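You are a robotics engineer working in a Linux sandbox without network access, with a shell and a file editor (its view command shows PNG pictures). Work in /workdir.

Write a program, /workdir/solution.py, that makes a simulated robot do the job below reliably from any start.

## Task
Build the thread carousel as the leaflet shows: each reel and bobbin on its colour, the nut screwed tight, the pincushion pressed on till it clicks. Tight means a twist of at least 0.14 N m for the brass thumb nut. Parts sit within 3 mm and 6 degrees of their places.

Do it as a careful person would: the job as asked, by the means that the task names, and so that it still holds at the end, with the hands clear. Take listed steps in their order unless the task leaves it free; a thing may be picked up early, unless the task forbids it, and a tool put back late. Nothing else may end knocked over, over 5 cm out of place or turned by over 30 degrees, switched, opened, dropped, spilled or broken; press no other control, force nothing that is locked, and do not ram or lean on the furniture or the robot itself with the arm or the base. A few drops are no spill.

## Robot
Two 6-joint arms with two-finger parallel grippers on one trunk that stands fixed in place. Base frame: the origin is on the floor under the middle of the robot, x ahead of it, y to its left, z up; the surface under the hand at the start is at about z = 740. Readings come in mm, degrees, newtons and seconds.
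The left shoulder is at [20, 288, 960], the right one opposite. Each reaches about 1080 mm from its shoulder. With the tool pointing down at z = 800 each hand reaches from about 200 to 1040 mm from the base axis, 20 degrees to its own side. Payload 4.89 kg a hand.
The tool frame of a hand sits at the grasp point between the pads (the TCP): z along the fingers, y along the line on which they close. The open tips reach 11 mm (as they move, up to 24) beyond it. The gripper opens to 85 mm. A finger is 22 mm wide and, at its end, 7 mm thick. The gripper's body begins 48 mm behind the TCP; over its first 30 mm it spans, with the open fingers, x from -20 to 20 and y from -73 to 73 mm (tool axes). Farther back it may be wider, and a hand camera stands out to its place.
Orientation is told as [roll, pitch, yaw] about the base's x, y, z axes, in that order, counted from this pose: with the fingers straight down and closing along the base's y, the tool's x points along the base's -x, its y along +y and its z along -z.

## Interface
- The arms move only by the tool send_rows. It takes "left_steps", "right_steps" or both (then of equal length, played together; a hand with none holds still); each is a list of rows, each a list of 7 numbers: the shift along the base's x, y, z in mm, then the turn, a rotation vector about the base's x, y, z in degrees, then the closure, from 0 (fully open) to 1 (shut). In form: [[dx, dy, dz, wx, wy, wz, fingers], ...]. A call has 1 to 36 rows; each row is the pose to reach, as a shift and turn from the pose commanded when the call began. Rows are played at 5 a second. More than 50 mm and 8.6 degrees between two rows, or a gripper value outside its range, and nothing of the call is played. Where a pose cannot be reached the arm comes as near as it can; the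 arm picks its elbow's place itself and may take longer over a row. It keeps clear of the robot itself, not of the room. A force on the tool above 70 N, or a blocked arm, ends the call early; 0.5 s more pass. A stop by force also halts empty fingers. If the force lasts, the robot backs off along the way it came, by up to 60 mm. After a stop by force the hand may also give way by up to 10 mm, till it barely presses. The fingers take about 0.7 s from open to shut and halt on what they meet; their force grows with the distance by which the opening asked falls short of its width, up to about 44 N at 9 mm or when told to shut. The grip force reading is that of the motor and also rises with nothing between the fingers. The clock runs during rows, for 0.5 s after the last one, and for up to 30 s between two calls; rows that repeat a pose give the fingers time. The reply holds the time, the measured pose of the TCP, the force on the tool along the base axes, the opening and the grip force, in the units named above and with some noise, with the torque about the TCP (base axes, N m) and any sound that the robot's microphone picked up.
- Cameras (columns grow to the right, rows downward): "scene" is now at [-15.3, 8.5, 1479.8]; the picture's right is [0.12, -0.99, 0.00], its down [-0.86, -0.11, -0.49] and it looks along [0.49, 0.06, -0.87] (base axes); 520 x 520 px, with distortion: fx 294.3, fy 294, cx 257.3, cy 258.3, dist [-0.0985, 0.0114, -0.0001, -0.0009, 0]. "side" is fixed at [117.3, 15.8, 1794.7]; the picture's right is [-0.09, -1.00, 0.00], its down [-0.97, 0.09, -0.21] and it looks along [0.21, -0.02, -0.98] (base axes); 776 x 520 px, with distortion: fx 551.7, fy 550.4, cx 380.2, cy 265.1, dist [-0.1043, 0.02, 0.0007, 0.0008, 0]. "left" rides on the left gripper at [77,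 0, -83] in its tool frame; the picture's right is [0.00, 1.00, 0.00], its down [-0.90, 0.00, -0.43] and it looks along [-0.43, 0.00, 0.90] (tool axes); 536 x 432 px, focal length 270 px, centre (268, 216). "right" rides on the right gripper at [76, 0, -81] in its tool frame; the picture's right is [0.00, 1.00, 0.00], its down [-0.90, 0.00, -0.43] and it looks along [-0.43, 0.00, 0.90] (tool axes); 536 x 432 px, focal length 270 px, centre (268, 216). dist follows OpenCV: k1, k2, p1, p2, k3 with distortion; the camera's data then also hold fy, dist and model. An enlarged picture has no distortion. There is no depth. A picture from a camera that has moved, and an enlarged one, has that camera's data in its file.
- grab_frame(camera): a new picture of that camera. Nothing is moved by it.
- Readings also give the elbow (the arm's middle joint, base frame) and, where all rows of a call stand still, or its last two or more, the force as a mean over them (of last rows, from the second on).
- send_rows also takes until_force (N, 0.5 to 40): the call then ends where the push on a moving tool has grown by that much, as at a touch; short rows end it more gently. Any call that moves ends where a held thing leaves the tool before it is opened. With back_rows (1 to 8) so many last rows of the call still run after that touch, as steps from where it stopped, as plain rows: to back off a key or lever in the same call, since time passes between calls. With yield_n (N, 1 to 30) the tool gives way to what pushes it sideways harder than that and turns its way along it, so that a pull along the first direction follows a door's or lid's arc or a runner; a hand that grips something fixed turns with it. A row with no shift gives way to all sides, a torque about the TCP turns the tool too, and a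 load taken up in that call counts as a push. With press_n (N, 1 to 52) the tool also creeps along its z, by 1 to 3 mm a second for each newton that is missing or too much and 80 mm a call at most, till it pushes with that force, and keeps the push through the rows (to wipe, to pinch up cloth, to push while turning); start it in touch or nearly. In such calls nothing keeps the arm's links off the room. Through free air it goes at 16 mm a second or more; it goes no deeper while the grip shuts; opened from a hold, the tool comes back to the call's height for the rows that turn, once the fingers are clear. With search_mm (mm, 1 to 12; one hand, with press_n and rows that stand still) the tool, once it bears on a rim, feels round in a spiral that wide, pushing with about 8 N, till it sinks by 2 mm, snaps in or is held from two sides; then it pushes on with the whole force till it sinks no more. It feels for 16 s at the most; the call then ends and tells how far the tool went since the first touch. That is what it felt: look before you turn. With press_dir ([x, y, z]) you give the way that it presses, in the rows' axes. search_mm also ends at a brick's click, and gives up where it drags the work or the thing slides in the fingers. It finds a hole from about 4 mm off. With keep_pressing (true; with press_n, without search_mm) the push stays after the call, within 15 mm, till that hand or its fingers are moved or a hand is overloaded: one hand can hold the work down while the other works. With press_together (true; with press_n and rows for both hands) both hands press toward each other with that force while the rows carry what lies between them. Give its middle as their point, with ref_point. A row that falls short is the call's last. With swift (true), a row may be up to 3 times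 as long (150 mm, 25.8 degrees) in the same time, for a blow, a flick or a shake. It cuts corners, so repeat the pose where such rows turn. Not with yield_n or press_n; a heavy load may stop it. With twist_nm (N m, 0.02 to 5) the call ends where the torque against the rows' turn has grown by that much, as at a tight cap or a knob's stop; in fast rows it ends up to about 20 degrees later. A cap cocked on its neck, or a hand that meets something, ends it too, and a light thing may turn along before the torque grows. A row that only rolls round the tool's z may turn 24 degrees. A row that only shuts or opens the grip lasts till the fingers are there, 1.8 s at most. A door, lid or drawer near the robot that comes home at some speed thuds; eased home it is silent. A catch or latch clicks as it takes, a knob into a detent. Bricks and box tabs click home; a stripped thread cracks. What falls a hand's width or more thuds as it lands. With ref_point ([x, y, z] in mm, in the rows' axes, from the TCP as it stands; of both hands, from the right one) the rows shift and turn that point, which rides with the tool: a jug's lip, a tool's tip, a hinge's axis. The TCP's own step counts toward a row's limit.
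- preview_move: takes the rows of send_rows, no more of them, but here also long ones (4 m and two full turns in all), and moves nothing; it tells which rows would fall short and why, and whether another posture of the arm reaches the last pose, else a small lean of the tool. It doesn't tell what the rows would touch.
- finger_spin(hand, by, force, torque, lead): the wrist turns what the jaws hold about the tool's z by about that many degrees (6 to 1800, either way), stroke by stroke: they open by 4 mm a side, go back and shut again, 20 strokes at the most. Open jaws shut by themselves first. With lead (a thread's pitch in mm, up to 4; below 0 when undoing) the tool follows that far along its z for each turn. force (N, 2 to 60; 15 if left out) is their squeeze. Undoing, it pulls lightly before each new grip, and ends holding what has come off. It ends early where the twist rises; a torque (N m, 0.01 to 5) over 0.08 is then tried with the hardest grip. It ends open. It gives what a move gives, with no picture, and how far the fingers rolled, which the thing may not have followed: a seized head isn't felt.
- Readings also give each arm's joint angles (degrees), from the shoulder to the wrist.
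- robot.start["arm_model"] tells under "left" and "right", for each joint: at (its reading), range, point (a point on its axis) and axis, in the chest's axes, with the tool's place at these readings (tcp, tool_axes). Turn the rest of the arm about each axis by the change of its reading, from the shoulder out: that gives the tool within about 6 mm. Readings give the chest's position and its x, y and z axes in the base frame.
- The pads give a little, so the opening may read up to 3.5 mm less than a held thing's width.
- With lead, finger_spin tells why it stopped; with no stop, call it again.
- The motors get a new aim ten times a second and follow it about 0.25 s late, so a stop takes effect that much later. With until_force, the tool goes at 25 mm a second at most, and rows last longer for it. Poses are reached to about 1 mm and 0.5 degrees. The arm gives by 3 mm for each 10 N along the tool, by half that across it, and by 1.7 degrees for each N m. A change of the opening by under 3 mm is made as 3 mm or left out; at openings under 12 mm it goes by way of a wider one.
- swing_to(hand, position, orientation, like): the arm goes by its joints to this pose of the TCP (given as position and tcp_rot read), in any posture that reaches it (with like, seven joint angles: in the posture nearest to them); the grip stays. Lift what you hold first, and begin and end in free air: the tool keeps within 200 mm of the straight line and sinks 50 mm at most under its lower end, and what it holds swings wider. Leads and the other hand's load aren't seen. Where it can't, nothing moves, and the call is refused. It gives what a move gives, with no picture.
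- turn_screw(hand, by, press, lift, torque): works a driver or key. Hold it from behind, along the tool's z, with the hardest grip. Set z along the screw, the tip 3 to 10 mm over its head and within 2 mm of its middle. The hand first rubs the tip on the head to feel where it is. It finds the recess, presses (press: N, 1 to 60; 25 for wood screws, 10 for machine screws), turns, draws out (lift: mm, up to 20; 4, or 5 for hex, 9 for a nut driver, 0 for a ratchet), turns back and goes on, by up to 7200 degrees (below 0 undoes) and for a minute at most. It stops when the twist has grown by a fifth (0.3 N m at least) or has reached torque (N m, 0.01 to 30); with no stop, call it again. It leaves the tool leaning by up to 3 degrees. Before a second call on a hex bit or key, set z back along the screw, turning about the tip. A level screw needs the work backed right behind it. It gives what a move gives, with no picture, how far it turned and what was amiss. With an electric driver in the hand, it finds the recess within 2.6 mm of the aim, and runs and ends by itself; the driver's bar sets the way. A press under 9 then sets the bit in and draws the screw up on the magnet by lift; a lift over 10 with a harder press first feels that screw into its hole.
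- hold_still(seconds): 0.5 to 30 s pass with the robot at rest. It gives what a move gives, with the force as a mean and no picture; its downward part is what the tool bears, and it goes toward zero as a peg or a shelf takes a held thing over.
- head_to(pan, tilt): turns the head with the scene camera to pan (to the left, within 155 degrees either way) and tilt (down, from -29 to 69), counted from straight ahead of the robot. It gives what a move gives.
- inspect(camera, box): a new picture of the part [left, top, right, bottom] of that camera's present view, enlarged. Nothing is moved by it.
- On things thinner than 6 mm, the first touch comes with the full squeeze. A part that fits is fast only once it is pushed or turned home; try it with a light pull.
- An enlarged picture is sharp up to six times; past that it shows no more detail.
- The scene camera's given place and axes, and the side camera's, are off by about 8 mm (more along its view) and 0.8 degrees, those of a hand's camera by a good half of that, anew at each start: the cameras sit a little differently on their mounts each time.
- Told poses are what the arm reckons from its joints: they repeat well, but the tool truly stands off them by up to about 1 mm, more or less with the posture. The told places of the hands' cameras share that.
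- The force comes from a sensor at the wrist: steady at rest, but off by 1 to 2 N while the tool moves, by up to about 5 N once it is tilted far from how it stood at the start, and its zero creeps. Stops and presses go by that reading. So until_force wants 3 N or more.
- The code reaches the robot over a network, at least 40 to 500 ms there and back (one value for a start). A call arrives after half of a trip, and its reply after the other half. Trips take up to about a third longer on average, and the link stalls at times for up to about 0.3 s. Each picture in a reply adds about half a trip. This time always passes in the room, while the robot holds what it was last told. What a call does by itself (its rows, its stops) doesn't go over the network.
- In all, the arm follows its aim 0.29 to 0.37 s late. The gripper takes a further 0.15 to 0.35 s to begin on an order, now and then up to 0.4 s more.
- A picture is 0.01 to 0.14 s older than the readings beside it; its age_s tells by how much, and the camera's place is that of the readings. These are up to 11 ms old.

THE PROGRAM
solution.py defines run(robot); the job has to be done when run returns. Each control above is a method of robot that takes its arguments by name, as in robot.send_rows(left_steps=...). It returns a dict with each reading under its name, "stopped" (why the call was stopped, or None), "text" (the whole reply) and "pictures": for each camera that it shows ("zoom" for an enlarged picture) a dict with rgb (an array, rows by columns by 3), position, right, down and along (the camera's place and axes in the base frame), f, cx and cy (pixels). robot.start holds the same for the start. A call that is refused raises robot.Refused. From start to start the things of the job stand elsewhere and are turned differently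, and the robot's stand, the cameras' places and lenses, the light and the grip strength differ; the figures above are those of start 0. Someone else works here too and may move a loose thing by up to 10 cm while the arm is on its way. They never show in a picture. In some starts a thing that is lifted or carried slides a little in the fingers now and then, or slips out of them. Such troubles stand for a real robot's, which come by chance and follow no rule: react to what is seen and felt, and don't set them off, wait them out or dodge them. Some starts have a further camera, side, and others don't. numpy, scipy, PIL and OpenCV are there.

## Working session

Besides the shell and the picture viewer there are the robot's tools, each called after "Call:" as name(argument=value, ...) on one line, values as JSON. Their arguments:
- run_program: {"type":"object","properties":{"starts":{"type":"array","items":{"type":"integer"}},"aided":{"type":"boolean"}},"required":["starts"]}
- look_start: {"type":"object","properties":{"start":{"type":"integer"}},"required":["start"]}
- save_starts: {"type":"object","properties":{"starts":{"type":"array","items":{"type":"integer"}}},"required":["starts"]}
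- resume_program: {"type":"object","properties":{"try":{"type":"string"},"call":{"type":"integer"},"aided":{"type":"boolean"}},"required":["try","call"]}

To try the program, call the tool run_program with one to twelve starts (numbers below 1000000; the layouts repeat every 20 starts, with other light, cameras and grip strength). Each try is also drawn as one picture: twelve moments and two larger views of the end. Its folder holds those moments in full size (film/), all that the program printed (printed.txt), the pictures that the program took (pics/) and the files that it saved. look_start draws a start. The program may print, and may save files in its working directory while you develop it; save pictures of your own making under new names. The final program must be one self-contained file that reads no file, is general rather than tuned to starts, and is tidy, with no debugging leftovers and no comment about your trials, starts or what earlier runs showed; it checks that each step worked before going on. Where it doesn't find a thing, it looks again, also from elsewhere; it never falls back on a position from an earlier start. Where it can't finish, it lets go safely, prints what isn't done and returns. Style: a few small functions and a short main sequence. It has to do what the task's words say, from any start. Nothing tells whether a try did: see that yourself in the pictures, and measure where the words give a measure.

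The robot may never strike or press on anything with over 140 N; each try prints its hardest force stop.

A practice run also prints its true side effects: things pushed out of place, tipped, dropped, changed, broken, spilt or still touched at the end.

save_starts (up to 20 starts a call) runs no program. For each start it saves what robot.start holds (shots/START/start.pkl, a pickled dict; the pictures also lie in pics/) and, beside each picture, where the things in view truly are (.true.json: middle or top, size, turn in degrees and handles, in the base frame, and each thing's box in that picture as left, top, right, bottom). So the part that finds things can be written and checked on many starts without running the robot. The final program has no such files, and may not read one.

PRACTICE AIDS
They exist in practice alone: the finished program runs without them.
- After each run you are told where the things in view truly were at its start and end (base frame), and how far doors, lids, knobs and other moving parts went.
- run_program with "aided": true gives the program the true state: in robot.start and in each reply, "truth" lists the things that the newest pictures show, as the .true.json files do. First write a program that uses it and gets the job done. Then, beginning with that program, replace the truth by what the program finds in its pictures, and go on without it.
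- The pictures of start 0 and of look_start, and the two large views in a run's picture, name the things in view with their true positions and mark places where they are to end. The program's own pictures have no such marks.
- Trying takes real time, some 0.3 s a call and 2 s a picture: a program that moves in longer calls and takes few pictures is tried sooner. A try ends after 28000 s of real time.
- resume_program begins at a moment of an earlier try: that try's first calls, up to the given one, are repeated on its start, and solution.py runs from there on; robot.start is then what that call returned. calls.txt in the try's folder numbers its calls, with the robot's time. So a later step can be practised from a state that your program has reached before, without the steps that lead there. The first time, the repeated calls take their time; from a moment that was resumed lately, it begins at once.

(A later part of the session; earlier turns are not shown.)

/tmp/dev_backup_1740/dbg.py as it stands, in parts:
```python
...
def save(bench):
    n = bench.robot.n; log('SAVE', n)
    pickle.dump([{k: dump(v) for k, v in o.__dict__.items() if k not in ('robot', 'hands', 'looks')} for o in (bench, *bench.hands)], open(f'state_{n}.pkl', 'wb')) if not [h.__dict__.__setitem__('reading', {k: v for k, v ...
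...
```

View /workdir/runs/031_start88/film.png

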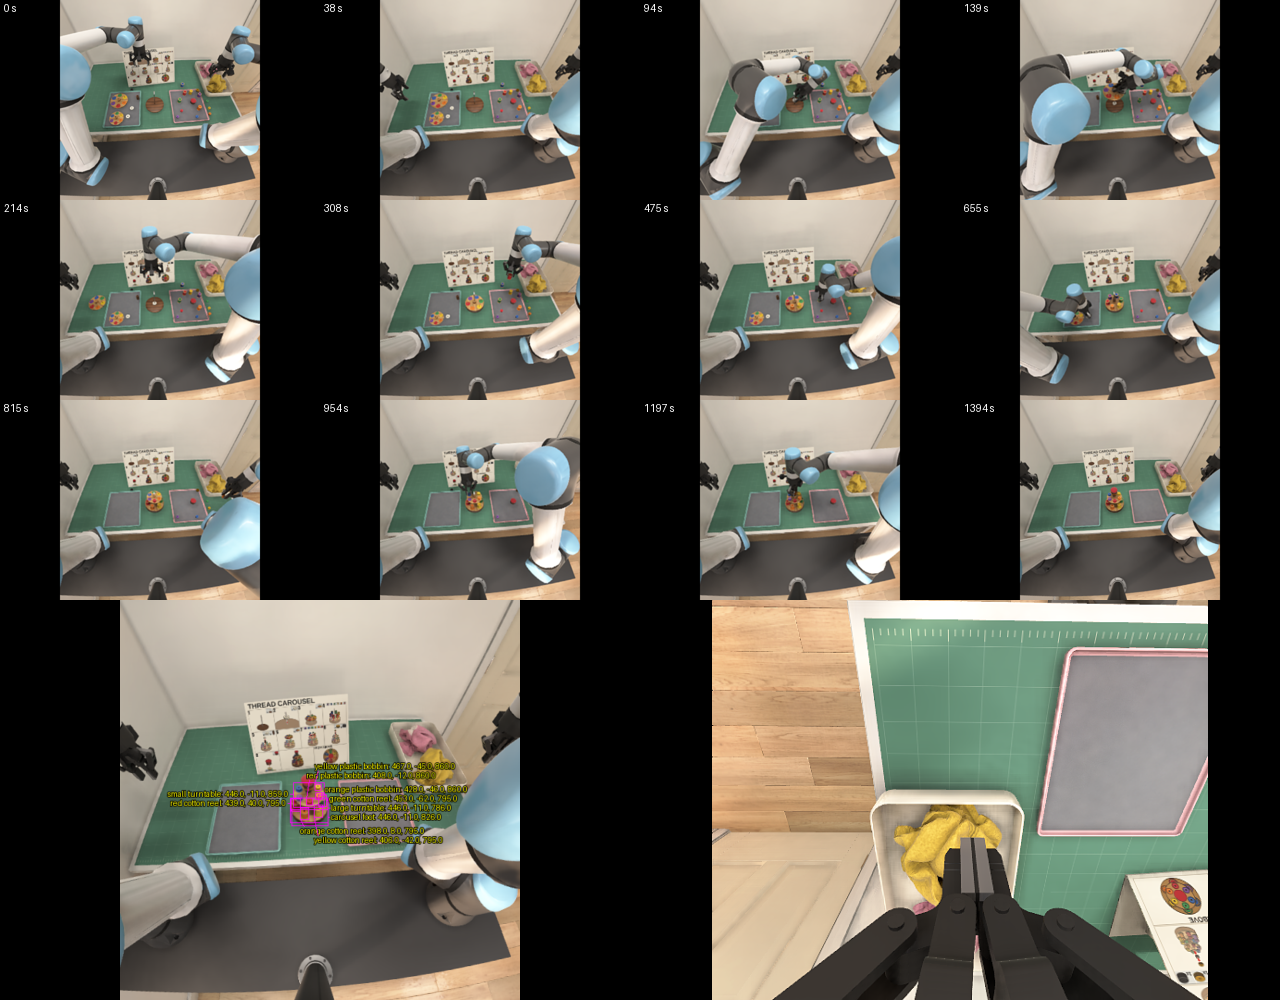

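```bash
cd /workdir && ls runs/031_start88/pics | tail -12; tail -30 runs/031_start88/calls.txt; python3 -c "
from PIL import Image
im=Image.open('runs/031_start88/film/11_1394s.png');print(im.size)"; sed -n '/^def run/,$p' solution.py
```

```text
723_zoom.json
723_zoom.png
725_zoom.json
725_zoom.png
727_zoom.json
727_zoom.png
730_zoom.json
730_zoom.png
738_zoom.json
738_zoom.png
740_zoom.json
740_zoom.png
661 1349.3 s send_rows
662 1350.9 s send_rows
663 1352.8 s send_rows
664 1352.9 s inspect
665 1358.5 s send_rows
666 1358.6 s inspect
667 1360.3 s send_rows
668 1360.3 s inspect
669 1361.8 s send_rows
670 1363.0 s send_rows
671 1363.1 s inspect
672 1366.4 s send_rows
673 1369.1 s send_rows
674 1370.3 s send_rows
675 1371.8 s send_rows
676 1373.2 s send_rows
677 1374.7 s send_rows
678 1375.9 s send_rows
679 1376.0 s inspect
680 1377.7 s send_rows
681 1377.8 s inspect
682 1379.6 s send_rows
683 1381.4 s send_rows
684 1383.3 s send_rows
685 1386.0 s send_rows
686 1387.2 s send_rows
687 1388.3 s hold_still
688 1389.3 s hold_still
689 1390.5 s send_rows
690 1394.3 s send_rows
(640, 400)
def run(robot):
    bench = Bench(robot)
    steps = list(STEPS)
    while steps and persist(bench, *steps[0]):
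        steps.pop(0)
    persist(bench, 'letting go', withdraw)
    print('Not done: ' + ', '.join(name for name, *_ in steps) if steps else 'The carousel is built.')
```

```bash
cd /workdir && python3 - <<'E'
from PIL import Image, ImageDraw
import glob
W=Image.new('RGB',(4*400,3*400))
for i,s in enumerate(range(88,100)):
    f=sorted(glob.glob(f'runs/031_start{s}/film/11_*.png'))[0]
    im=Image.open(f).convert('RGB')
    im=im.crop((170,70,470,330)).resize((400,400),Image.LANCZOS)
    ImageDraw.Draw(im).text((5,5),str(s),fill=(255,0,0))
    W.paste(im,((i%4)*400,(i//4)*400))
W.save('/tmp/end_scene.png')
W=Image.new('RGB',(4*400,3*400))
for i,s in enumerate(range(88,100)):
    f=sorted(glob.glob(f'runs/031_start{s}/pics/*.png'))[-1]
    im=Image.open(f).convert('RGB').resize((400,400),Image.LANCZOS)
    ImageDraw.Draw(im).text((5,5),str(s),fill=(255,0,0))
    W.paste(im,((i%4)*400,(i//4)*400))
W.save('/tmp/end_last.png')
E
```

```text
(no output)
```

View /tmp/end_scene.png

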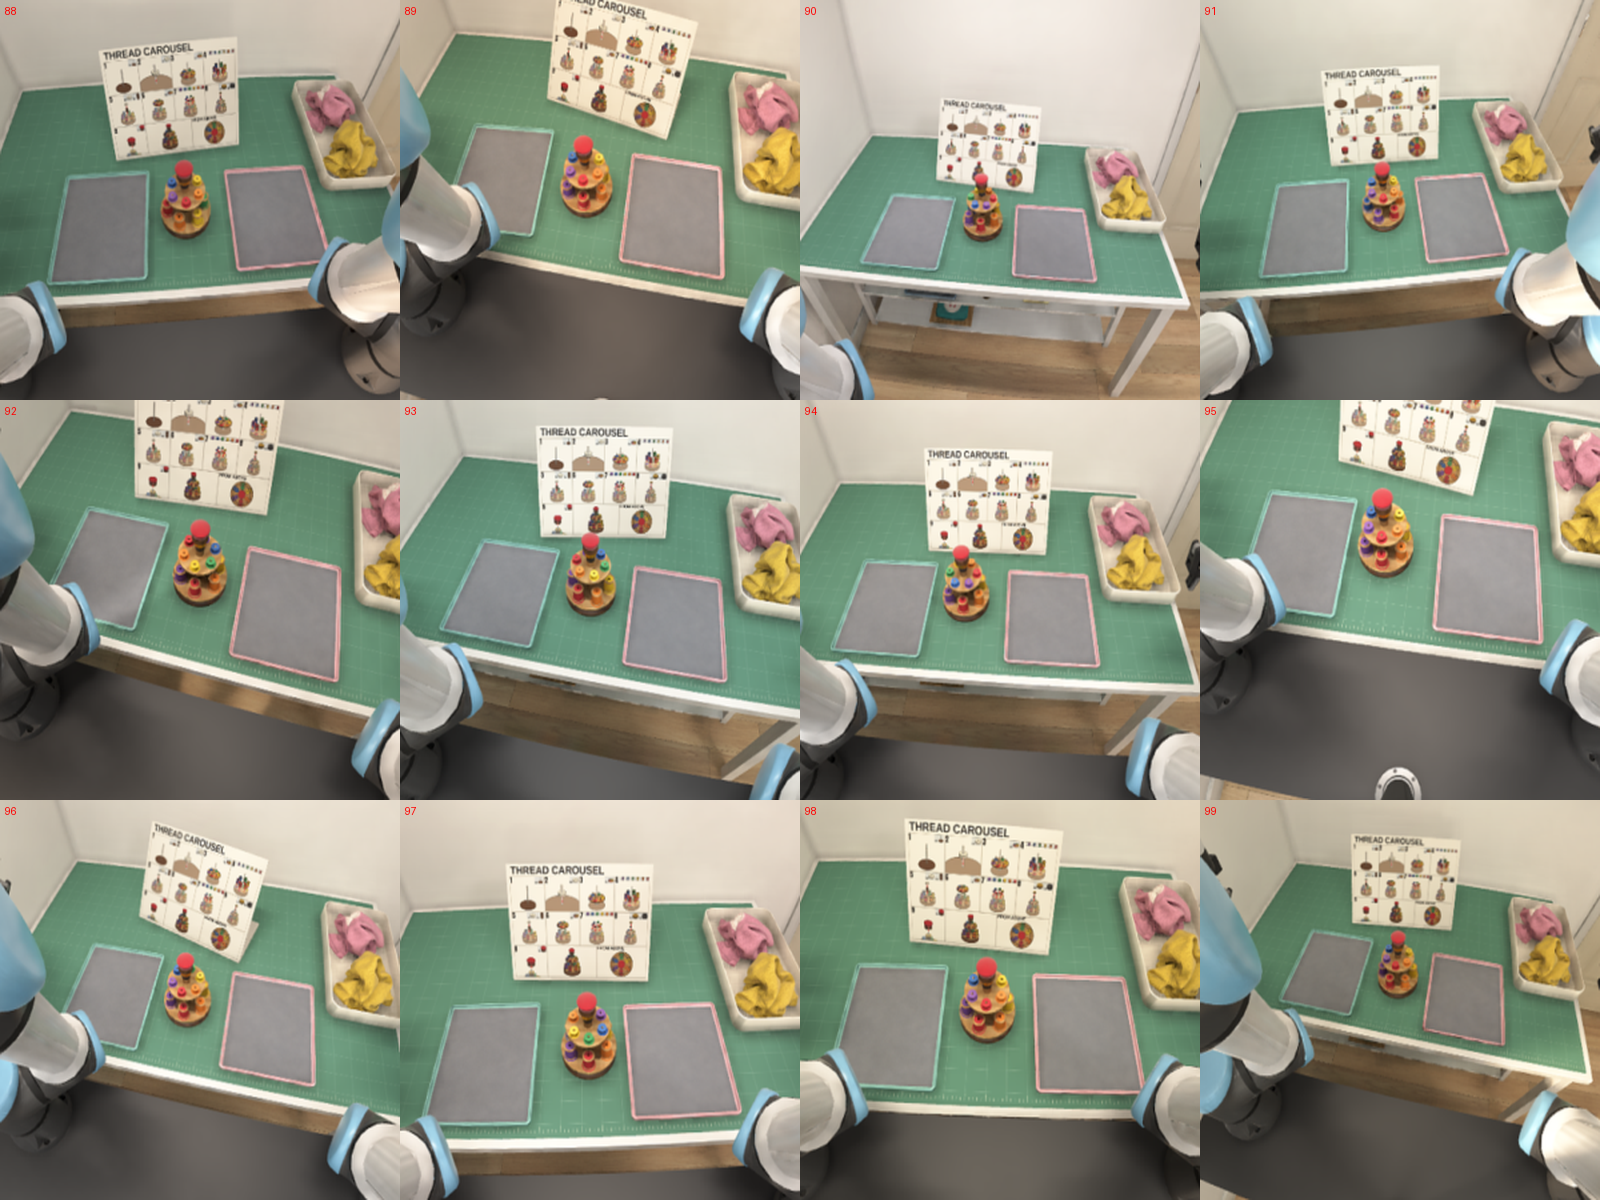

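```bash
cd /workdir && sed -n '/^def fit_pincushion\|^def press_\|^STEPS/,+40p' solution.py | head -150; grep -n "^def \|^class " solution.py
```

```text
def press_home(bench):
    """Presses on the pincushion with shut fingers till it clicks."""
    hand, cushion = bench.use(bench.nearest_hand()), bench.built[-1]
    hand.width = opening(cushion)
    yaw, reach = upright_over(bench, hand, cushion.top), (DOME + fingertips(0)) * UP
    hand.travel(Pose(cushion.top + reach + 25 * UP, yaw, 0))
    top = locate(hand.view(cushion.top, 40), cushion.shape, cushion.top, 6, rise=.3, least=.3)
    if top is None:
        raise Trouble('the pincushion is no longer where it was')
    hand.grip(0)
    if hand.feel(Pose(top + reach + 6 * UP, yaw, 0), 5):
        hand.feel(Pose(top + reach - 8 * UP, yaw, 0))
    for force in (28, 42):
        hand.send([hand.aim] * 10, press_n=force)
        if any(sound in each.heard for sound in ('snap', 'click') for each in bench.hands):
            return hand.rise()
    raise Trouble('it does not click')


# ---------------------------------------------------------------- the job

def release(bench):
    """Reads anew where the hands are, sets down or lets go of whatever they hold, and raises them."""
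    for hand in bench.hands:
        hand.call('hold_still', seconds=.5)
        if hand.part and hand.holding():
            set_down(bench, bench.use(hand), bench.source)
        elif abs(hand.read('grip_width') - hand.width) > 3:
            hand.grip(min(85, hand.read('grip_width') + 8))
        hand.part = None
        hand.move(aloft(hand.pose))


def withdraw(bench):
    release(bench)
    for hand in bench.hands:
        bench.park(hand)


def persist(bench, name, step, *arguments):
    """Runs a step till it works, with empty hands and a new look at the carousel after each mishap."""
STEPS = [('finding the parts', Bench.get_bearings),
         *adding('ring'), *adding('large turntable'), *adding('reel', COLOURS),
         *adding('spacer'), *adding('ring'), *adding('small turntable'), *adding('bobbin', COLOURS),
         *adding('collar'), *adding('nut'), ('tightening the nut', tighten),
         *adding('pincushion'), ('pressing the pincushion home', press_home)]


def run(robot):
    bench = Bench(robot)
    steps = list(STEPS)
    while steps and persist(bench, *steps[0]):
        steps.pop(0)
    persist(bench, 'letting go', withdraw)
    print('Not done: ' + ', '.join(name for name, *_ in steps) if steps else 'The carousel is built.')
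55:class Trouble(Exception):
60:class Part:
95:def unit(vectors):
99:def spin(vector):
103:def turn_between(old, new):
107:def axes(yaw, tilt=0., roll=0.):
112:def heading(angle):
117:def bearing(vector):
121:def wrap(angle):
125:def apart(a, b):
129:def at_height(point, z):
133:def grid(centre, half, res):
139:def vertex(a, b, c):
146:class View:
196:def edge_field(image, floor=2.):
204:def floor_around(image, gap):
214:def match(field, points, normals):
228:def match_circles(field, radii):
233:def peaks(score, points, least, spacing):
243:def blobs(image, points, inner, outer, least):
251:def tint(rgb):
257:def hue_gap(shade, hue):
261:def likeness(shade, colour):
267:def triangulate(sights):
275:def find_foot(view):
283:def sightings(view, centre):
294:def tracks(views, seen, tolerance, least):
309:def pad_edges(views, tcp, tool):
324:def calibrate(views, seen, tcp, tool):
349:def wheel(views, kind, top):
361:def shows_colour(view, middle, radius, colour):
367:def top_colour(views, kind, top):
380:def looks_like(kind, shade, light):
388:def find_parts(views, seen):
412:def specks(views, centre, kind, colour):
425:def bare_mat(views, centre):
436:def name_colours(parts, colours):
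445:def outline(shape, top, axis, eye):
466:def spot(view, shape, top, reach, axis=UP):
479:def nearest_edges(view, points, along, band):
495:def refine(views, shape, top, axis=UP, lean=.01, rise=3.):
516:def best_fit(view, shape, guesses, reach):
529:def locate(view, shape, top, reach, rise=3., least=.38):
538:def locate_lying(view, shape, middle):
553:def shifted(pose, shift):
557:def aloft(pose):
562:def fingertips(width):
567:class Hand:
734:def solid(top, radius, height):
741:def body(part, held=False):
751:def gripper(width):
766:def clearance(pose, width, points):
776:class Bench:
970:def grasp(part, yaw, tilt, shift=0.):
978:def opening(part):
982:def rim_cost(view, part):
997:def plan_fitting(bench, hand, part):
1013:def plan_grasp(bench, hand, part, view=None):
1029:def free_spot(bench, hand, near):
1045:def approach(hand, part, pose, rise=.3):
1063:def draw_clear(hand, part, start, end):
1073:def size_up(bench, hand, part):
1090:def lift(hand, part, axis=UP):
1102:def pick(bench, hand, part):
1114:def let_go(hand):
1124:def set_down(bench, hand, near):
1134:def stand_up(bench, kind, colour):
1155:def fetch(bench, kind, colour):
1173:def find_tip(bench, hand, lookouts):
1192:def find_peg(bench, hand, lookout):
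1212:def thread(hand, tip, yaw):
1229:def lower(bench, hand, place, yaw):
1245:def put_on(bench, hand):
1259:def confirm(bench, hand, part):
1276:def add(bench, kind, colour):
1293:def upright_over(bench, hand, point):
1302:def straddle(bench, hand, nut):
1310:def twist(hand, nut, press):
1325:def tighten(bench):
1348:def press_home(bench):
1369:def release(bench):
1381:def withdraw(bench):
1387:def persist(bench, name, step, *arguments):
1402:def adding(kind, colours=(None,)):
1413:def run(robot):
```

View /tmp/end_last.png

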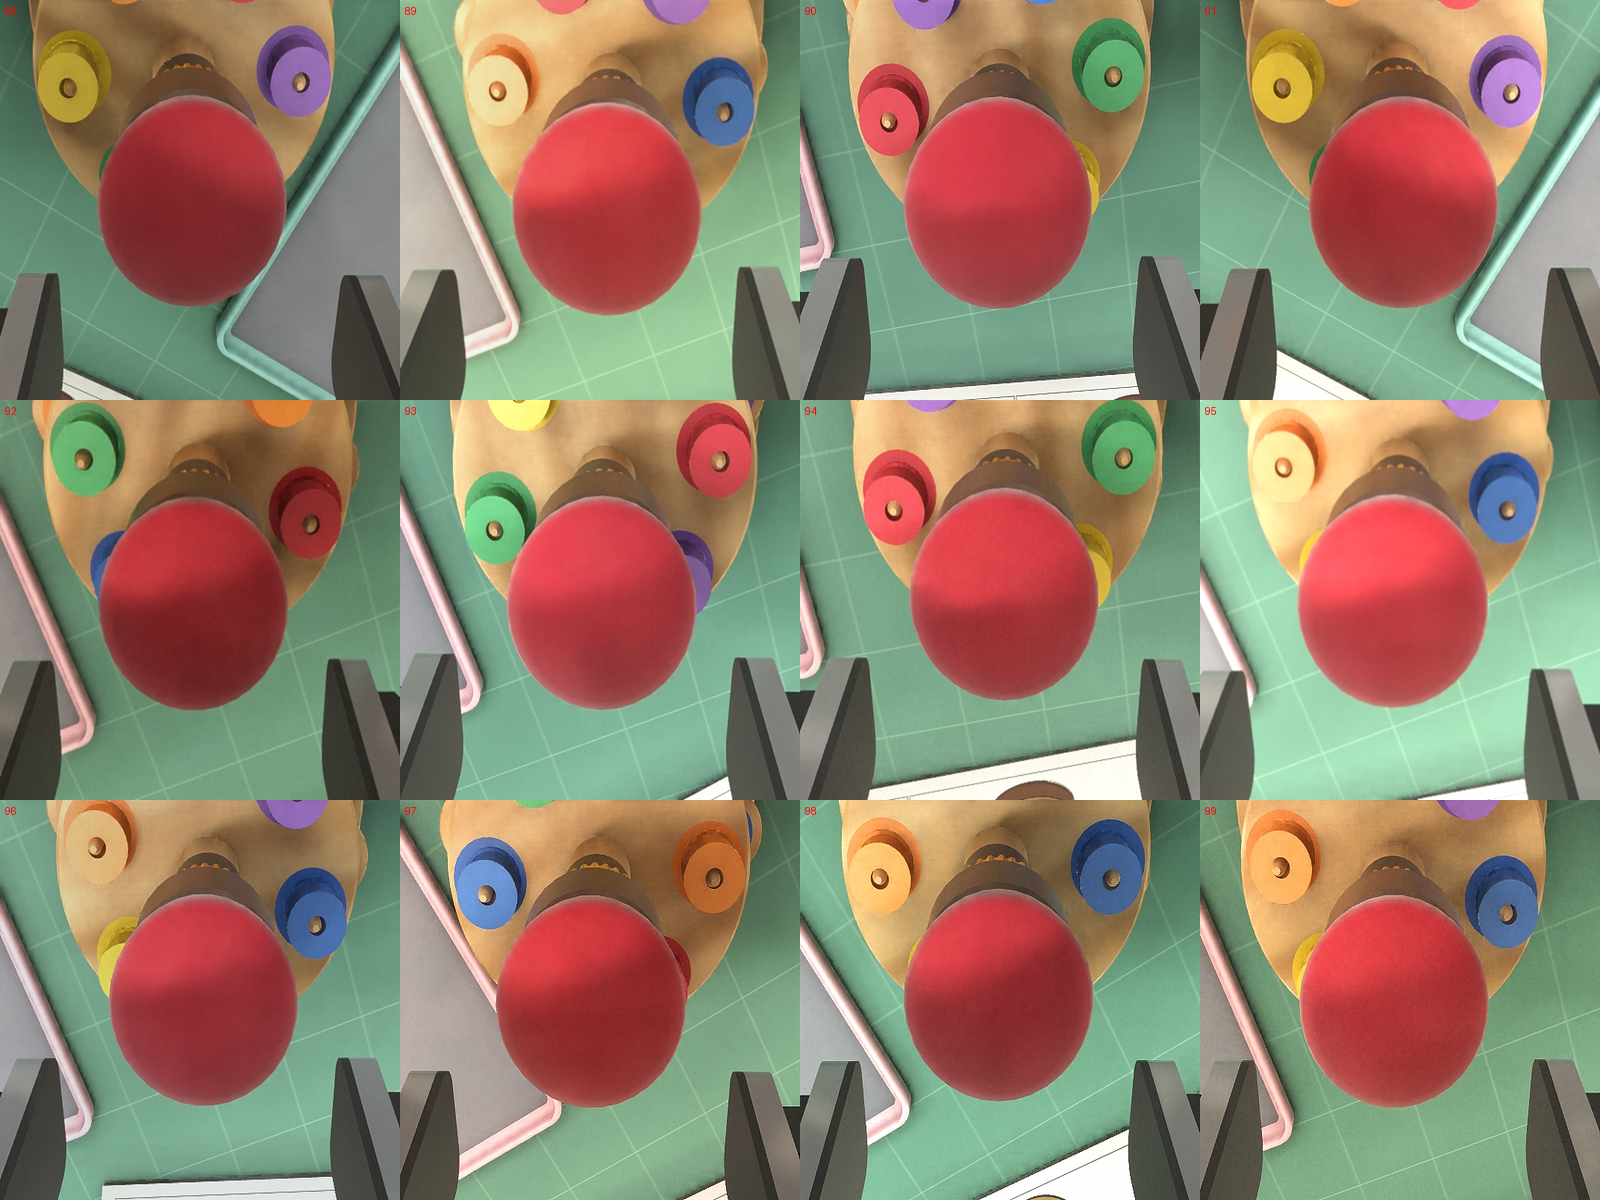

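```bash
cd /workdir && sed -n 1073,1292p solution.py; sed -n 1387,1402p solution.py
```

```text
def size_up(bench, hand, part):
    """Looks at a part from above and draws it clear if need be; gives the pose to grip it with."""
    for _ in range(3):
        hand.width = opening(part)
        view = bench.look_down(hand, part.top, part.spread + 45)
        top = locate(view, part.shape, part.top, 12, rise=.3)
        if top is None:
            return None
        part.top = top
        poses = plan_grasp(bench, hand, part, view).poses
        if poses and len(poses) == 1:
            return poses[0]
        if poses:
            draw_clear(hand, part, *poses)
    raise Trouble('there is no room to grip it')


def lift(hand, part, axis=UP):
    """Shuts the fingers on a part and lifts it."""
    hand.grip(2 * part.shape.radius - 11)
    if abs(hand.read('grip_width') - 2 * part.shape.radius + .5) > 3:
        hand.bumps.append(hand.pose)
        hand.grip(opening(part))
        raise Trouble('the fingers did not close on it')
    hand.part = part.gripped(hand.tcp, hand.tool, axis)
    hand.move(shifted(hand.pose, 12 * UP), step=6)
    hand.move(aloft(hand.pose))


def pick(bench, hand, part):
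    """Picks a part up and measures how it is held."""
    pose = size_up(bench, hand, part)
    there = pose is not None and approach(hand, part, pose)
    bench.loose.remove(part)
    bench.source = part.top
    if not there:
        raise Trouble('it is no longer where it was')
    lift(hand, part)
    hand.check_hold()


def let_go(hand):
    """Opens the fingers a little and draws the hand straight up; gives the part that it held."""
    part, hand.part = hand.part, None
    part.top = hand.tcp + hand.tool @ part.hold.top
    hand.grip(opening(part))
    hand.move(shifted(hand.pose, (part.shape.depth + 4) * UP), step=8)
    hand.rise()
    return part


def set_down(bench, hand, near):
    """Stands the held part on the mat, close to a point."""
    pose = free_spot(bench, hand, near)
    hand.travel(shifted(pose, 12 * UP))
    hand.feel(shifted(pose, -5 * UP))
    part = let_go(hand)
    part.top[2] = TABLE + part.shape.height
    bench.loose.insert(0, part)


def stand_up(bench, kind, colour):
    """Grips a part that has fallen on its side, turns it upright and stands it on the mat."""
    hand, middle, direction = bench.find_lying(kind, colour)
    part, options = Part(kind, middle, colour=colour), []
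    hand.width = opening(part)
    for yaw in (direction, direction + 180):
        tips = at_height(middle, TABLE + 5) + 4 * heading(yaw)
        options += [(cost, [Pose(tips - fingertips(hand.width) * axes(yaw, tilt)[:, 2], yaw, tilt)])
                    for cost, tilt in ((0, -35), (5, -22))]
    poses = bench.choose(hand, options, hand.width).poses
    if not poses:
        raise Trouble('it lies where it cannot be gripped')
    hand.travel(shifted(poses[0], 45 * UP))
    hand.feel(poses[0], 2.5)
    hand.move(shifted(hand.pose, 2 * UP))
    axis = axes(*poses[0][1:]) @ axes(0, 55).T @ UP     # upright once the hand slants by 55 degrees
    part.top = middle + axis * part.shape.height / 2
    lift(hand, part, axis)
    set_down(bench, hand, middle)


def fetch(bench, kind, colour):
    """Gets a part into a hand that can put it on, if need be by way of the mat in front of the foot."""
    for _ in range(4):
        part = bench.find(kind, colour)
        if part is None:
            stand_up(bench, kind, colour)
            continue
        hand = min(bench.hands, key=lambda hand: plan_grasp(bench, hand, part).cost
                   - hand.sign * np.clip((part.top - bench.home)[1] / 40, -4, 4))
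        pick(bench, hand, part)
        if plan_fitting(bench, hand, hand.part).poses:
            return hand
        set_down(bench, hand, bench.tip - [130, 0, 0])
    raise Trouble('no hand can both grip it and put it on')


# ---------------------------------------------------------------- putting on

def find_tip(bench, hand, lookouts):
    """Measures the spindle's tip from two sides."""
    views, sights = [], []
    hand.travel(lookouts[0])
    for pose in lookouts:
        hand.go(pose)
        views.append(hand.view(bench.tip - 4 * UP, 20))
        found = spot(views[-1], SPINDLE, bench.tip, 10)
        if not found or found[0][0] < .33:
            hand.bumps.append(shifted(pose, np.append(bench.tip[:2] - pose.at[:2], 0)))
            raise Trouble('the spindle is no longer where it was')
        sights.append((views[-1], views[-1].project(found[0][1])))
    fit = refine(views, SPINDLE, triangulate(sights))
    if abs(fit.top[2] - TIP) > 5:
        raise Trouble('the views of the spindle disagree')
    bench.shift_carousel(fit.top)
    return fit.top


def find_peg(bench, hand, lookout):
    """Measures the tip of the peg that has the held part's colour."""
    table, colour = bench.turntable(), hand.part.colour
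    disc = DISCS[table.kind]
    before = table.patch(colour)
    hand.travel(aloft(lookout))
    view = hand.view(table.patch(colour), 1.4 * disc.radius)
    yaw, fit = wheel([view], table.kind, table.top)
    table.yaw = yaw if fit > .2 else table.yaw
    patch = locate(view, disc.patch, table.patch(colour), 10, rise=.3)
    if patch is not None and apart(patch, before) < 15:
        hand.travel(shifted(lookout, patch - before))
        view = hand.view(patch, disc.patch.radius + 8)
        patch = locate(view, disc.patch, patch, 5, rise=1.5, least=.3)
        if patch is not None and shows_colour(view, patch, disc.patch.radius, colour):
            table.yaw = bearing(patch - bench.tip) - 60 * COLOURS.index(colour)
            return patch + disc.peg * UP
    raise Trouble('its peg is no longer where it was')


def thread(hand, tip, yaw):
    """Brings the held part's hole over the tip of a peg or of the spindle, probing around it if
    need be; gives the place where it went on."""
    tilt = hand.pose.tilt
    for turn in (None, 180, 0, 120, 300, 240, 60):
        place = tip if turn is None else tip + 1.4 * heading(yaw + turn)
        hand.go(hand.part.placing(place + 12 * UP, yaw))
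        hand.check_hold()
        if abs(hand.part.placing(place, yaw).tilt - tilt) > 10:
            raise Trouble('it has turned between the fingers')
        hand.move(hand.part.placing(place + 4 * UP, yaw), step=5)
        if hand.feel(hand.part.placing(place - 6 * UP, yaw), 1.2, 4):
            return place
        hand.move(shifted(hand.pose, 6 * UP))
    raise Trouble('its hole does not go over the tip')


def lower(bench, hand, place, yaw):
    """Lowers the threaded part on to its seat, or as far as the spindle leaves room for the hand."""
    part, points = hand.part, bench.obstacles()
    seat = part.placing(at_height(place, bench.seat(part)[2]), yaw)
    points = points[points[:, 2] > bench.level + 3]
    short = 0 if part.colour else next(rise for rise in range(0, 300, 2)
                                       if clearance(shifted(seat, rise * UP), opening(part), points) > 3)
    goal = shifted(seat, (short or min(5, hand.tcp[2] - seat.at[2])) * UP)
    if not hand.feel(goal, 5, 5):
        hand.feel(goal, force=9)
    if not short:
        hand.feel(shifted(seat, -5 * UP))
    if hand.tcp[2] - seat.at[2] > short + 4.5:
        raise Trouble('it does not go all the way down')


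def put_on(bench, hand):
    """Puts the held part on its peg or on the spindle."""
    poses = plan_fitting(bench, hand, hand.part).poses
    if not poses:
        raise Trouble('it cannot be put on as it is held')
    if hand.part.colour:
        tip = find_peg(bench, hand, poses[1])
    else:
        tip = find_tip(bench, hand, poses[1:])
        hand.go(hand.part.placing(tip + 20 * UP, poses[0].yaw))
    lower(bench, hand, thread(hand, tip, poses[0].yaw), poses[0].yaw)
    let_go(hand)


def confirm(bench, hand, part):
    """Checks by a picture, from other sides if need be, that a part sits in its place."""
    top = bench.seat(part) + part.shape.height * UP
    for turn in (0, 50, -100):
        pose = aloft(Pose(top, hand.pose.yaw + turn, 0))
        if turn and hand.reaches(pose):
            hand.travel(pose)
        view = hand.view(top, part.spread + 20)
        found = locate(view, part.shape, top, 4.5, rise=1.5, least=.32)
        if found is not None:
            part.top = at_height(found if part.colour else top, top[2])
            if part.kind in DISCS:
                part.yaw = wheel([view], part.kind, found)[0]
            return
    raise Trouble('it does not show in its place')


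def add(bench, kind, colour):
    """Builds in one part."""
    hand = fetch(bench, kind, colour)
    part = hand.part
    try:
        put_on(bench, hand)
    except Trouble:
        if hand.holding():
            raise
        hand.part = None
        hand.rise()
    confirm(bench, hand, part)
    bench.built.append(part)


# ---------------------------------------------------------------- screwing and pressing

def persist(bench, name, step, *arguments):
    """Runs a step till it works, with empty hands and a new look at the carousel after each mishap."""
    for attempt in range(7):
        try:
            if attempt:
                release(bench)
            if attempt and bench.mat:
                bench.find_carousel()
            step(bench, *arguments)
            return True
        except Exception as trouble:    # also a refused call, or a picture that makes no sense
            print(f'{name}: {trouble}')
    return False


def adding(kind, colours=(None,)):
```

```bash
cd /workdir && for s in 88 98; do echo == $s; awk '$2>95 && $2<235' runs/031_start$s/calls.txt | awk '{printf "%s:%s:%s ", $1,$2,substr($4,1,4)}'; echo; ls runs/031_start$s/pics | grep png | head -70 | tr '\n' ' '; echo; done
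```

```text
== 88
48:96.8:send 49:98.7:send 50:100.0:send 51:101.4:send 52:103.6:send 53:103.6:insp 54:106.7:send 55:106.8:insp 56:110.5:send 57:115.4:send 58:117.4:send 59:117.5:insp 60:119.5:send 61:122.2:send 62:123.6:send 63:125.1:send 64:127.3:send 65:127.4:insp 66:131.4:send 67:131.4:insp 68:133.1:send 69:133.2:insp 70:134.9:send 71:136.1:send 72:136.2:insp 73:138.0:send 74:139.2:send 75:140.3:send 76:141.5:send 77:141.6:insp 78:154.2:send 79:155.3:send 80:156.5:send 81:157.7:send 82:157.7:insp 83:170.2:send 84:172.9:send 85:177.9:send 86:179.8:send 87:181.4:send 88:182.6:send 89:183.6:hold 90:188.7:send 91:189.9:send 92:194.8:send 93:198.2:send 94:199.4:send 95:201.2:send 96:202.8:send 97:205.0:send 98:206.1:hold 99:210.3:send 100:214.0:send 101:214.1:grab 102:218.5:send 103:220.7:send 104:220.7:insp 105:224.4:send 106:229.3:send 107:231.5:send 108:231.6:insp 109:233.5:send 
000_left.png 000_right.png 000_scene.png 000_side.png 007_right.png 010_right.png 012_right.png 015_right.png 019_left.png 022_left.png 024_left.png 027_left.png 031_right.png 035_zoom.png 041_zoom.png 048_zoom.png 051_zoom.png 053_zoom.png 056_zoom.png 068_zoom.png 071_zoom.png 076_zoom.png 083_zoom.png 086_zoom.png 088_zoom.png 091_zoom.png 097_zoom.png 103_zoom.png 127_right.png 130_zoom.png 135_zoom.png 141_zoom.png 144_zoom.png 146_zoom.png 149_zoom.png 160_zoom.png 162_zoom.png 165_zoom.png 170_zoom.png 177_zoom.png 179_zoom.png 182_zoom.png 184_zoom.png 193_zoom.png 195_zoom.png 200_zoom.png 205_right.png 207_right.png 209_right.png 211_right.png 214_right.png 216_zoom.png 220_zoom.png 227_zoom.png 229_zoom.png 232_zoom.png 234_zoom.png 243_zoom.png 245_zoom.png 249_zoom.png 256_zoom.png 258_zoom.png 261_zoom.png 263_zoom.png 272_zoom.png 274_zoom.png 278_zoom.png 285_zoom.png 287_zoom.png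 290_zoom.png 
== 98
53:95.1:insp 54:98.5:send 55:103.4:send 56:105.6:send 57:105.6:insp 58:107.4:send 59:110.2:send 60:111.5:send 61:113.0:send 62:115.1:send 63:115.1:insp 64:119.1:send 65:119.1:insp 66:120.7:send 67:120.7:insp 68:122.4:send 69:123.5:send 70:123.6:insp 71:135.6:send 72:138.3:send 73:143.2:send 74:145.3:send 75:146.6:send 76:147.8:send 77:148.8:hold 78:153.8:send 79:154.7:send 80:159.6:send 81:162.7:send 82:164.5:send 83:165.8:send 84:167.3:send 85:169.4:send 86:170.5:hold 87:174.2:send 88:174.3:grab 89:178.1:send 90:178.1:insp 91:181.7:send 92:186.6:send 93:188.8:send 94:188.8:insp 95:190.6:send 96:193.4:send 97:194.7:send 98:196.2:send 99:198.3:send 100:198.3:insp 101:203.1:send 102:203.2:insp 103:204.8:send 104:204.8:insp 105:206.5:send 106:207.6:send 107:207.7:insp 108:209.1:send 109:211.8:send 110:216.8:send 111:218.9:send 112:220.8:send 113:222.6:send 114:224.1:send 115:226.0:send 116:226.1:insp 117:229.1:send 118:229.1:insp 119:233.0:send 
000_left.png 000_right.png 000_scene.png 000_side.png 007_right.png 010_right.png 012_right.png 015_right.png 019_left.png 022_left.png 024_left.png 027_left.png 030_left.png 032_zoom.png 038_zoom.png 045_zoom.png 048_zoom.png 050_zoom.png 053_zoom.png 065_zoom.png 068_zoom.png 073_zoom.png 080_zoom.png 083_zoom.png 085_zoom.png 088_zoom.png 111_left.png 113_zoom.png 118_zoom.png 125_zoom.png 127_zoom.png 129_zoom.png 132_zoom.png 143_zoom.png 145_zoom.png 149_zoom.png 154_zoom.png 160_zoom.png 162_zoom.png 166_zoom.png 168_zoom.png 177_zoom.png 179_zoom.png 184_zoom.png 190_zoom.png 192_zoom.png 196_zoom.png 198_zoom.png 206_zoom.png 209_zoom.png 213_zoom.png 220_zoom.png 222_zoom.png 225_zoom.png 227_zoom.png 236_zoom.png 238_zoom.png 242_zoom.png 249_zoom.png 251_zoom.png 254_zoom.png 256_zoom.png 265_zoom.png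 267_zoom.png 271_zoom.png 278_zoom.png 280_zoom.png 283_zoom.png 285_zoom.png 294_zoom.png 
```

```bash
cd /workdir && python3 - <<'E'
from PIL import Image, ImageDraw
rows=[('88',['083','086','088','091','097','103']),('98',['073','080','083','085','088','113'])]
W=Image.new('RGB',(6*300,2*300))
for r,(s,ps) in enumerate(rows):
    for c,p in enumerate(ps):
        im=Image.open(f'runs/031_start{s}/pics/{p}_zoom.png').convert('RGB').resize((300,300),Image.LANCZOS)
        ImageDraw.Draw(im).text((5,5),s+' '+p,fill=(255,0,0))
        W.paste(im,(c*300,r*300))
W.save('/tmp/mishap.png')
E
sed -n 567,733p solution.py
```

```text
class Hand:
    """An arm with its gripper and camera, and the part that it holds."""

    def __init__(self, robot, side):
        self.robot, self.side, self.sign = robot, side, 1 if side == 'left' else -1
        self.reading, self.width = robot.start, 85.2
        self.aim = self.tcp, self.tool      # the pose commanded
        self.fix, self.checked = np.zeros(6), False
        self.part = None                    # what it holds
        self.bumps = []                     # poses that it didn't get to
        self.heard = ''                     # the sounds during its moves
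        view = View(robot.start['pictures'][side])
        self.mount = self.tool.T @ (view.eye - self.tcp), self.tool.T @ view.axes
        self.f, self.size = view.f, np.array(view.rgb.shape[1::-1])

    def read(self, name):
        return np.array(self.reading[f'{self.side}_{name}'], float)

    @property
    def tcp(self):
        return self.read('position')

    @property
    def tool(self):
        return axes(*self.read('tcp_rot')[::-1])

    @property
    def pose(self):
        angles = Rotation.from_matrix(self.aim[1] * [-1, 1, -1]).as_euler('xyz', degrees=True)
        return Pose(self.aim[0], angles[2], angles[1])

    @property
    def lens(self):
        return self.mount[0] + self.mount[1] @ self.fix[:3]

    def posture(self, pose):
        """The arm's heading and the distance from its shoulder to its wrist at a pose."""
        along = axes(pose.yaw, pose.tilt)[:, 2]
        wrist = pose.at - WRIST * along - [60, 420 * self.sign, 960]
        turn = bearing(wrist) + self.sign * np.degrees(np.arcsin(134 / max(apart(wrist, 0), 134)))
        link = np.array([-along[2], along @ heading(turn)])
        return turn, np.linalg.norm([wrist @ heading(turn), wrist[2]] - 100 * link / np.linalg.norm(link))

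    def unwound(self, pose):
        """A pose's yaw as the wrist gets there."""
        turn = self.posture(pose)[0]
        return turn + wrap(pose.yaw - turn)

    def reaches(self, pose):
        return all(110 + 3 * max(abs(pose.tilt), 16) < stretch < 805 and abs(wrap(pose.yaw - turn)) < 155
                   for turn, stretch in map(self.posture, (pose, aloft(pose))))

    def call(self, control, **arguments):
        """Runs one of the robot's controls; tells whether it ran to its end. The measured pose
        scatters about the commanded one, so it is only trusted fully where the two have parted."""
        self.reading = getattr(self.robot, control)(**arguments)
        self.heard += ''.join(line for line in self.reading['text'].splitlines() if line.startswith('heard'))
        (at, tool), stopped = self.aim, self.reading['stopped'] or 'out of reach' in self.reading['text']
        slip, turn = self.tcp - at, turn_between(tool, self.tool)
        share = 1 if stopped or max(np.linalg.norm(slip), np.linalg.norm(turn)) > 1.8 else .2
        self.aim = at + share * slip, spin(share * turn) @ tool
        return not stopped

    def send(self, way, **options):
        """Plays a list of (TCP position, tool axes); tells whether nothing stopped it."""
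        for i in range(0, len(way), 21):
            rows = [[*(at - self.aim[0]), *turn_between(self.aim[1], tool), 1 - self.width / 85.2]
                    for at, tool in way[i:i + 21]]
            self.aim = way[i:i + 21][-1]
            if not self.call('send_rows', **{self.side + '_steps': np.array(rows).tolist()}, **options):
                return False
        return True

    def move(self, *poses, step=42, **options):
        """Goes straight from pose to pose; tells whether nothing stopped it."""
        way, last = [], self.pose
        for pose in poses:
            a, b = (np.array([*p.at, self.unwound(p), p.tilt]) for p in (last, pose))
            count = max(np.linalg.norm((b - a)[:3]) / step, np.linalg.norm((b - a)[3:]) / 7.5)
            if count > .02:
                states = [*np.linspace(a, b, int(count) + 2)[1:], b]
                way += [(state[:3], axes(*state[3:])) for state in states]
            last = pose
        return self.send(way, **options)

    def go(self, *poses, **options):
        """Moves through free air."""
        if not self.move(*poses, **options) or np.linalg.norm(self.tcp - poses[-1].at) > 8:
            self.bumps.append(poses[-1])
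            raise Trouble(f'the {self.side} hand was held up')

    def rise(self):
        if not self.move(aloft(self.pose)):
            raise Trouble(f'the {self.side} hand is caught')

    def travel(self, pose):
        """Goes up, across and down, gently where something may stand in the way. Far out, a slanted
        hand draws in before it turns."""
        start, end = aloft(self.pose), aloft(pose)
        swing = 250 * np.sin(np.radians(max(abs(start.tilt), abs(end.tilt))))
        via = []
        if abs(self.unwound(start) - self.unwound(end)) > 30:
            for place in (start, end):
                turn, stretch = self.posture(place._replace(tilt=0))
                via.append(shifted(place, -max(0, stretch + swing - 790) * heading(turn)))
        drop = max(0, TIP + 35 - pose.at[2])
        self.go(start, *via, end, shifted(pose, drop * UP))
        if drop:
            self.go(pose, step=5, until_force=6)

    def feel(self, pose, step=1.5, force=3.5):
        """Goes gently towards a pose; tells whether it got there untouched."""
        return self.move(pose, step=step, until_force=force)

    def grip(self, width):
        self.width = width
        self.send([self.aim])

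    def view(self, point=None, half=None):
        """A picture; given a point, an enlarged one that shows half around it."""
        if point is None:
            picture = self.robot.grab_frame(camera=self.side)['pictures'][self.side]
        else:
            x, y, z = (self.tool.T @ (point - self.tcp) - self.lens) @ self.mount[1]
            extent = self.size / 2 * np.clip(2 * half * self.f / z / self.size[1], 1 / 6, 1)
            middle = np.clip(self.size / 2 + np.array([x, y]) * self.f / z, extent, self.size - extent)
            box = np.concatenate([middle - extent, middle + extent]).round().tolist()
            picture = self.robot.inspect(camera=self.side, box=box)['pictures']['zoom']
        return View(picture, self.fix, (self.tcp + self.tool @ self.mount[0], self.tool @ self.mount[1]))

    def watching(self, point, yaw, tilt=0., distance=None):
        """The pose with the camera straight over a point, or aimed at it from a distance."""
        tool = axes(yaw, tilt)
        if distance:
            return Pose(point - tool @ (self.lens + distance * self.mount[1][:, 2]), yaw, tilt)
        return aloft(Pose(at_height(point - tool @ self.lens, 0), yaw, tilt))

    def holding(self):
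        """Whether the fingers are held apart by something."""
        return self.read('grip_width') > self.width + 3

    def check_hold(self):
        """Measures how the part sits between the fingers, where it may have slid or turned."""
        part, tool = self.part, self.tool
        if not self.holding():
            raise Trouble('it has slipped out of the fingers')
        top, axis = self.tcp + tool @ part.hold.top, tool @ part.hold.axis
        view = self.view(top - axis * part.shape.height / 2, part.spread + 15)
        fit = best_fit(view, part.shape, [(top, axis)], 16)
        if fit.support < .65:
            other = best_fit(view, part.shape, [(top + rise * UP, spin(lean * tool[:, 1]) @ axis)
                                                for rise in range(-12, 13, 4) for lean in range(-48, 49, 6)], 16)
            fit = other if other.support > fit.support + .2 else fit
        if fit.support < .45:
            raise Trouble('it sits askew between the fingers')
        part.hold = Fit(tool.T @ (fit.top - self.tcp), tool.T @ fit.axis, fit.support)


# ---------------------------------------------------------------- the bench

YAWS = np.arange(-180, 180, 10.)
RESTS = {'nut': 8, 'pincushion': 3}     # how high these rest until they are screwed or pressed on
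Plan = namedtuple('Plan', 'cost poses')
NO_PLAN = Plan(np.inf, None)
SURVEY = ((0, 13.5, -20), (75, -12.5, 0), (0, 0, 90), (-75, -12.5, 0))     # yaw, tilt, aim ahead
```

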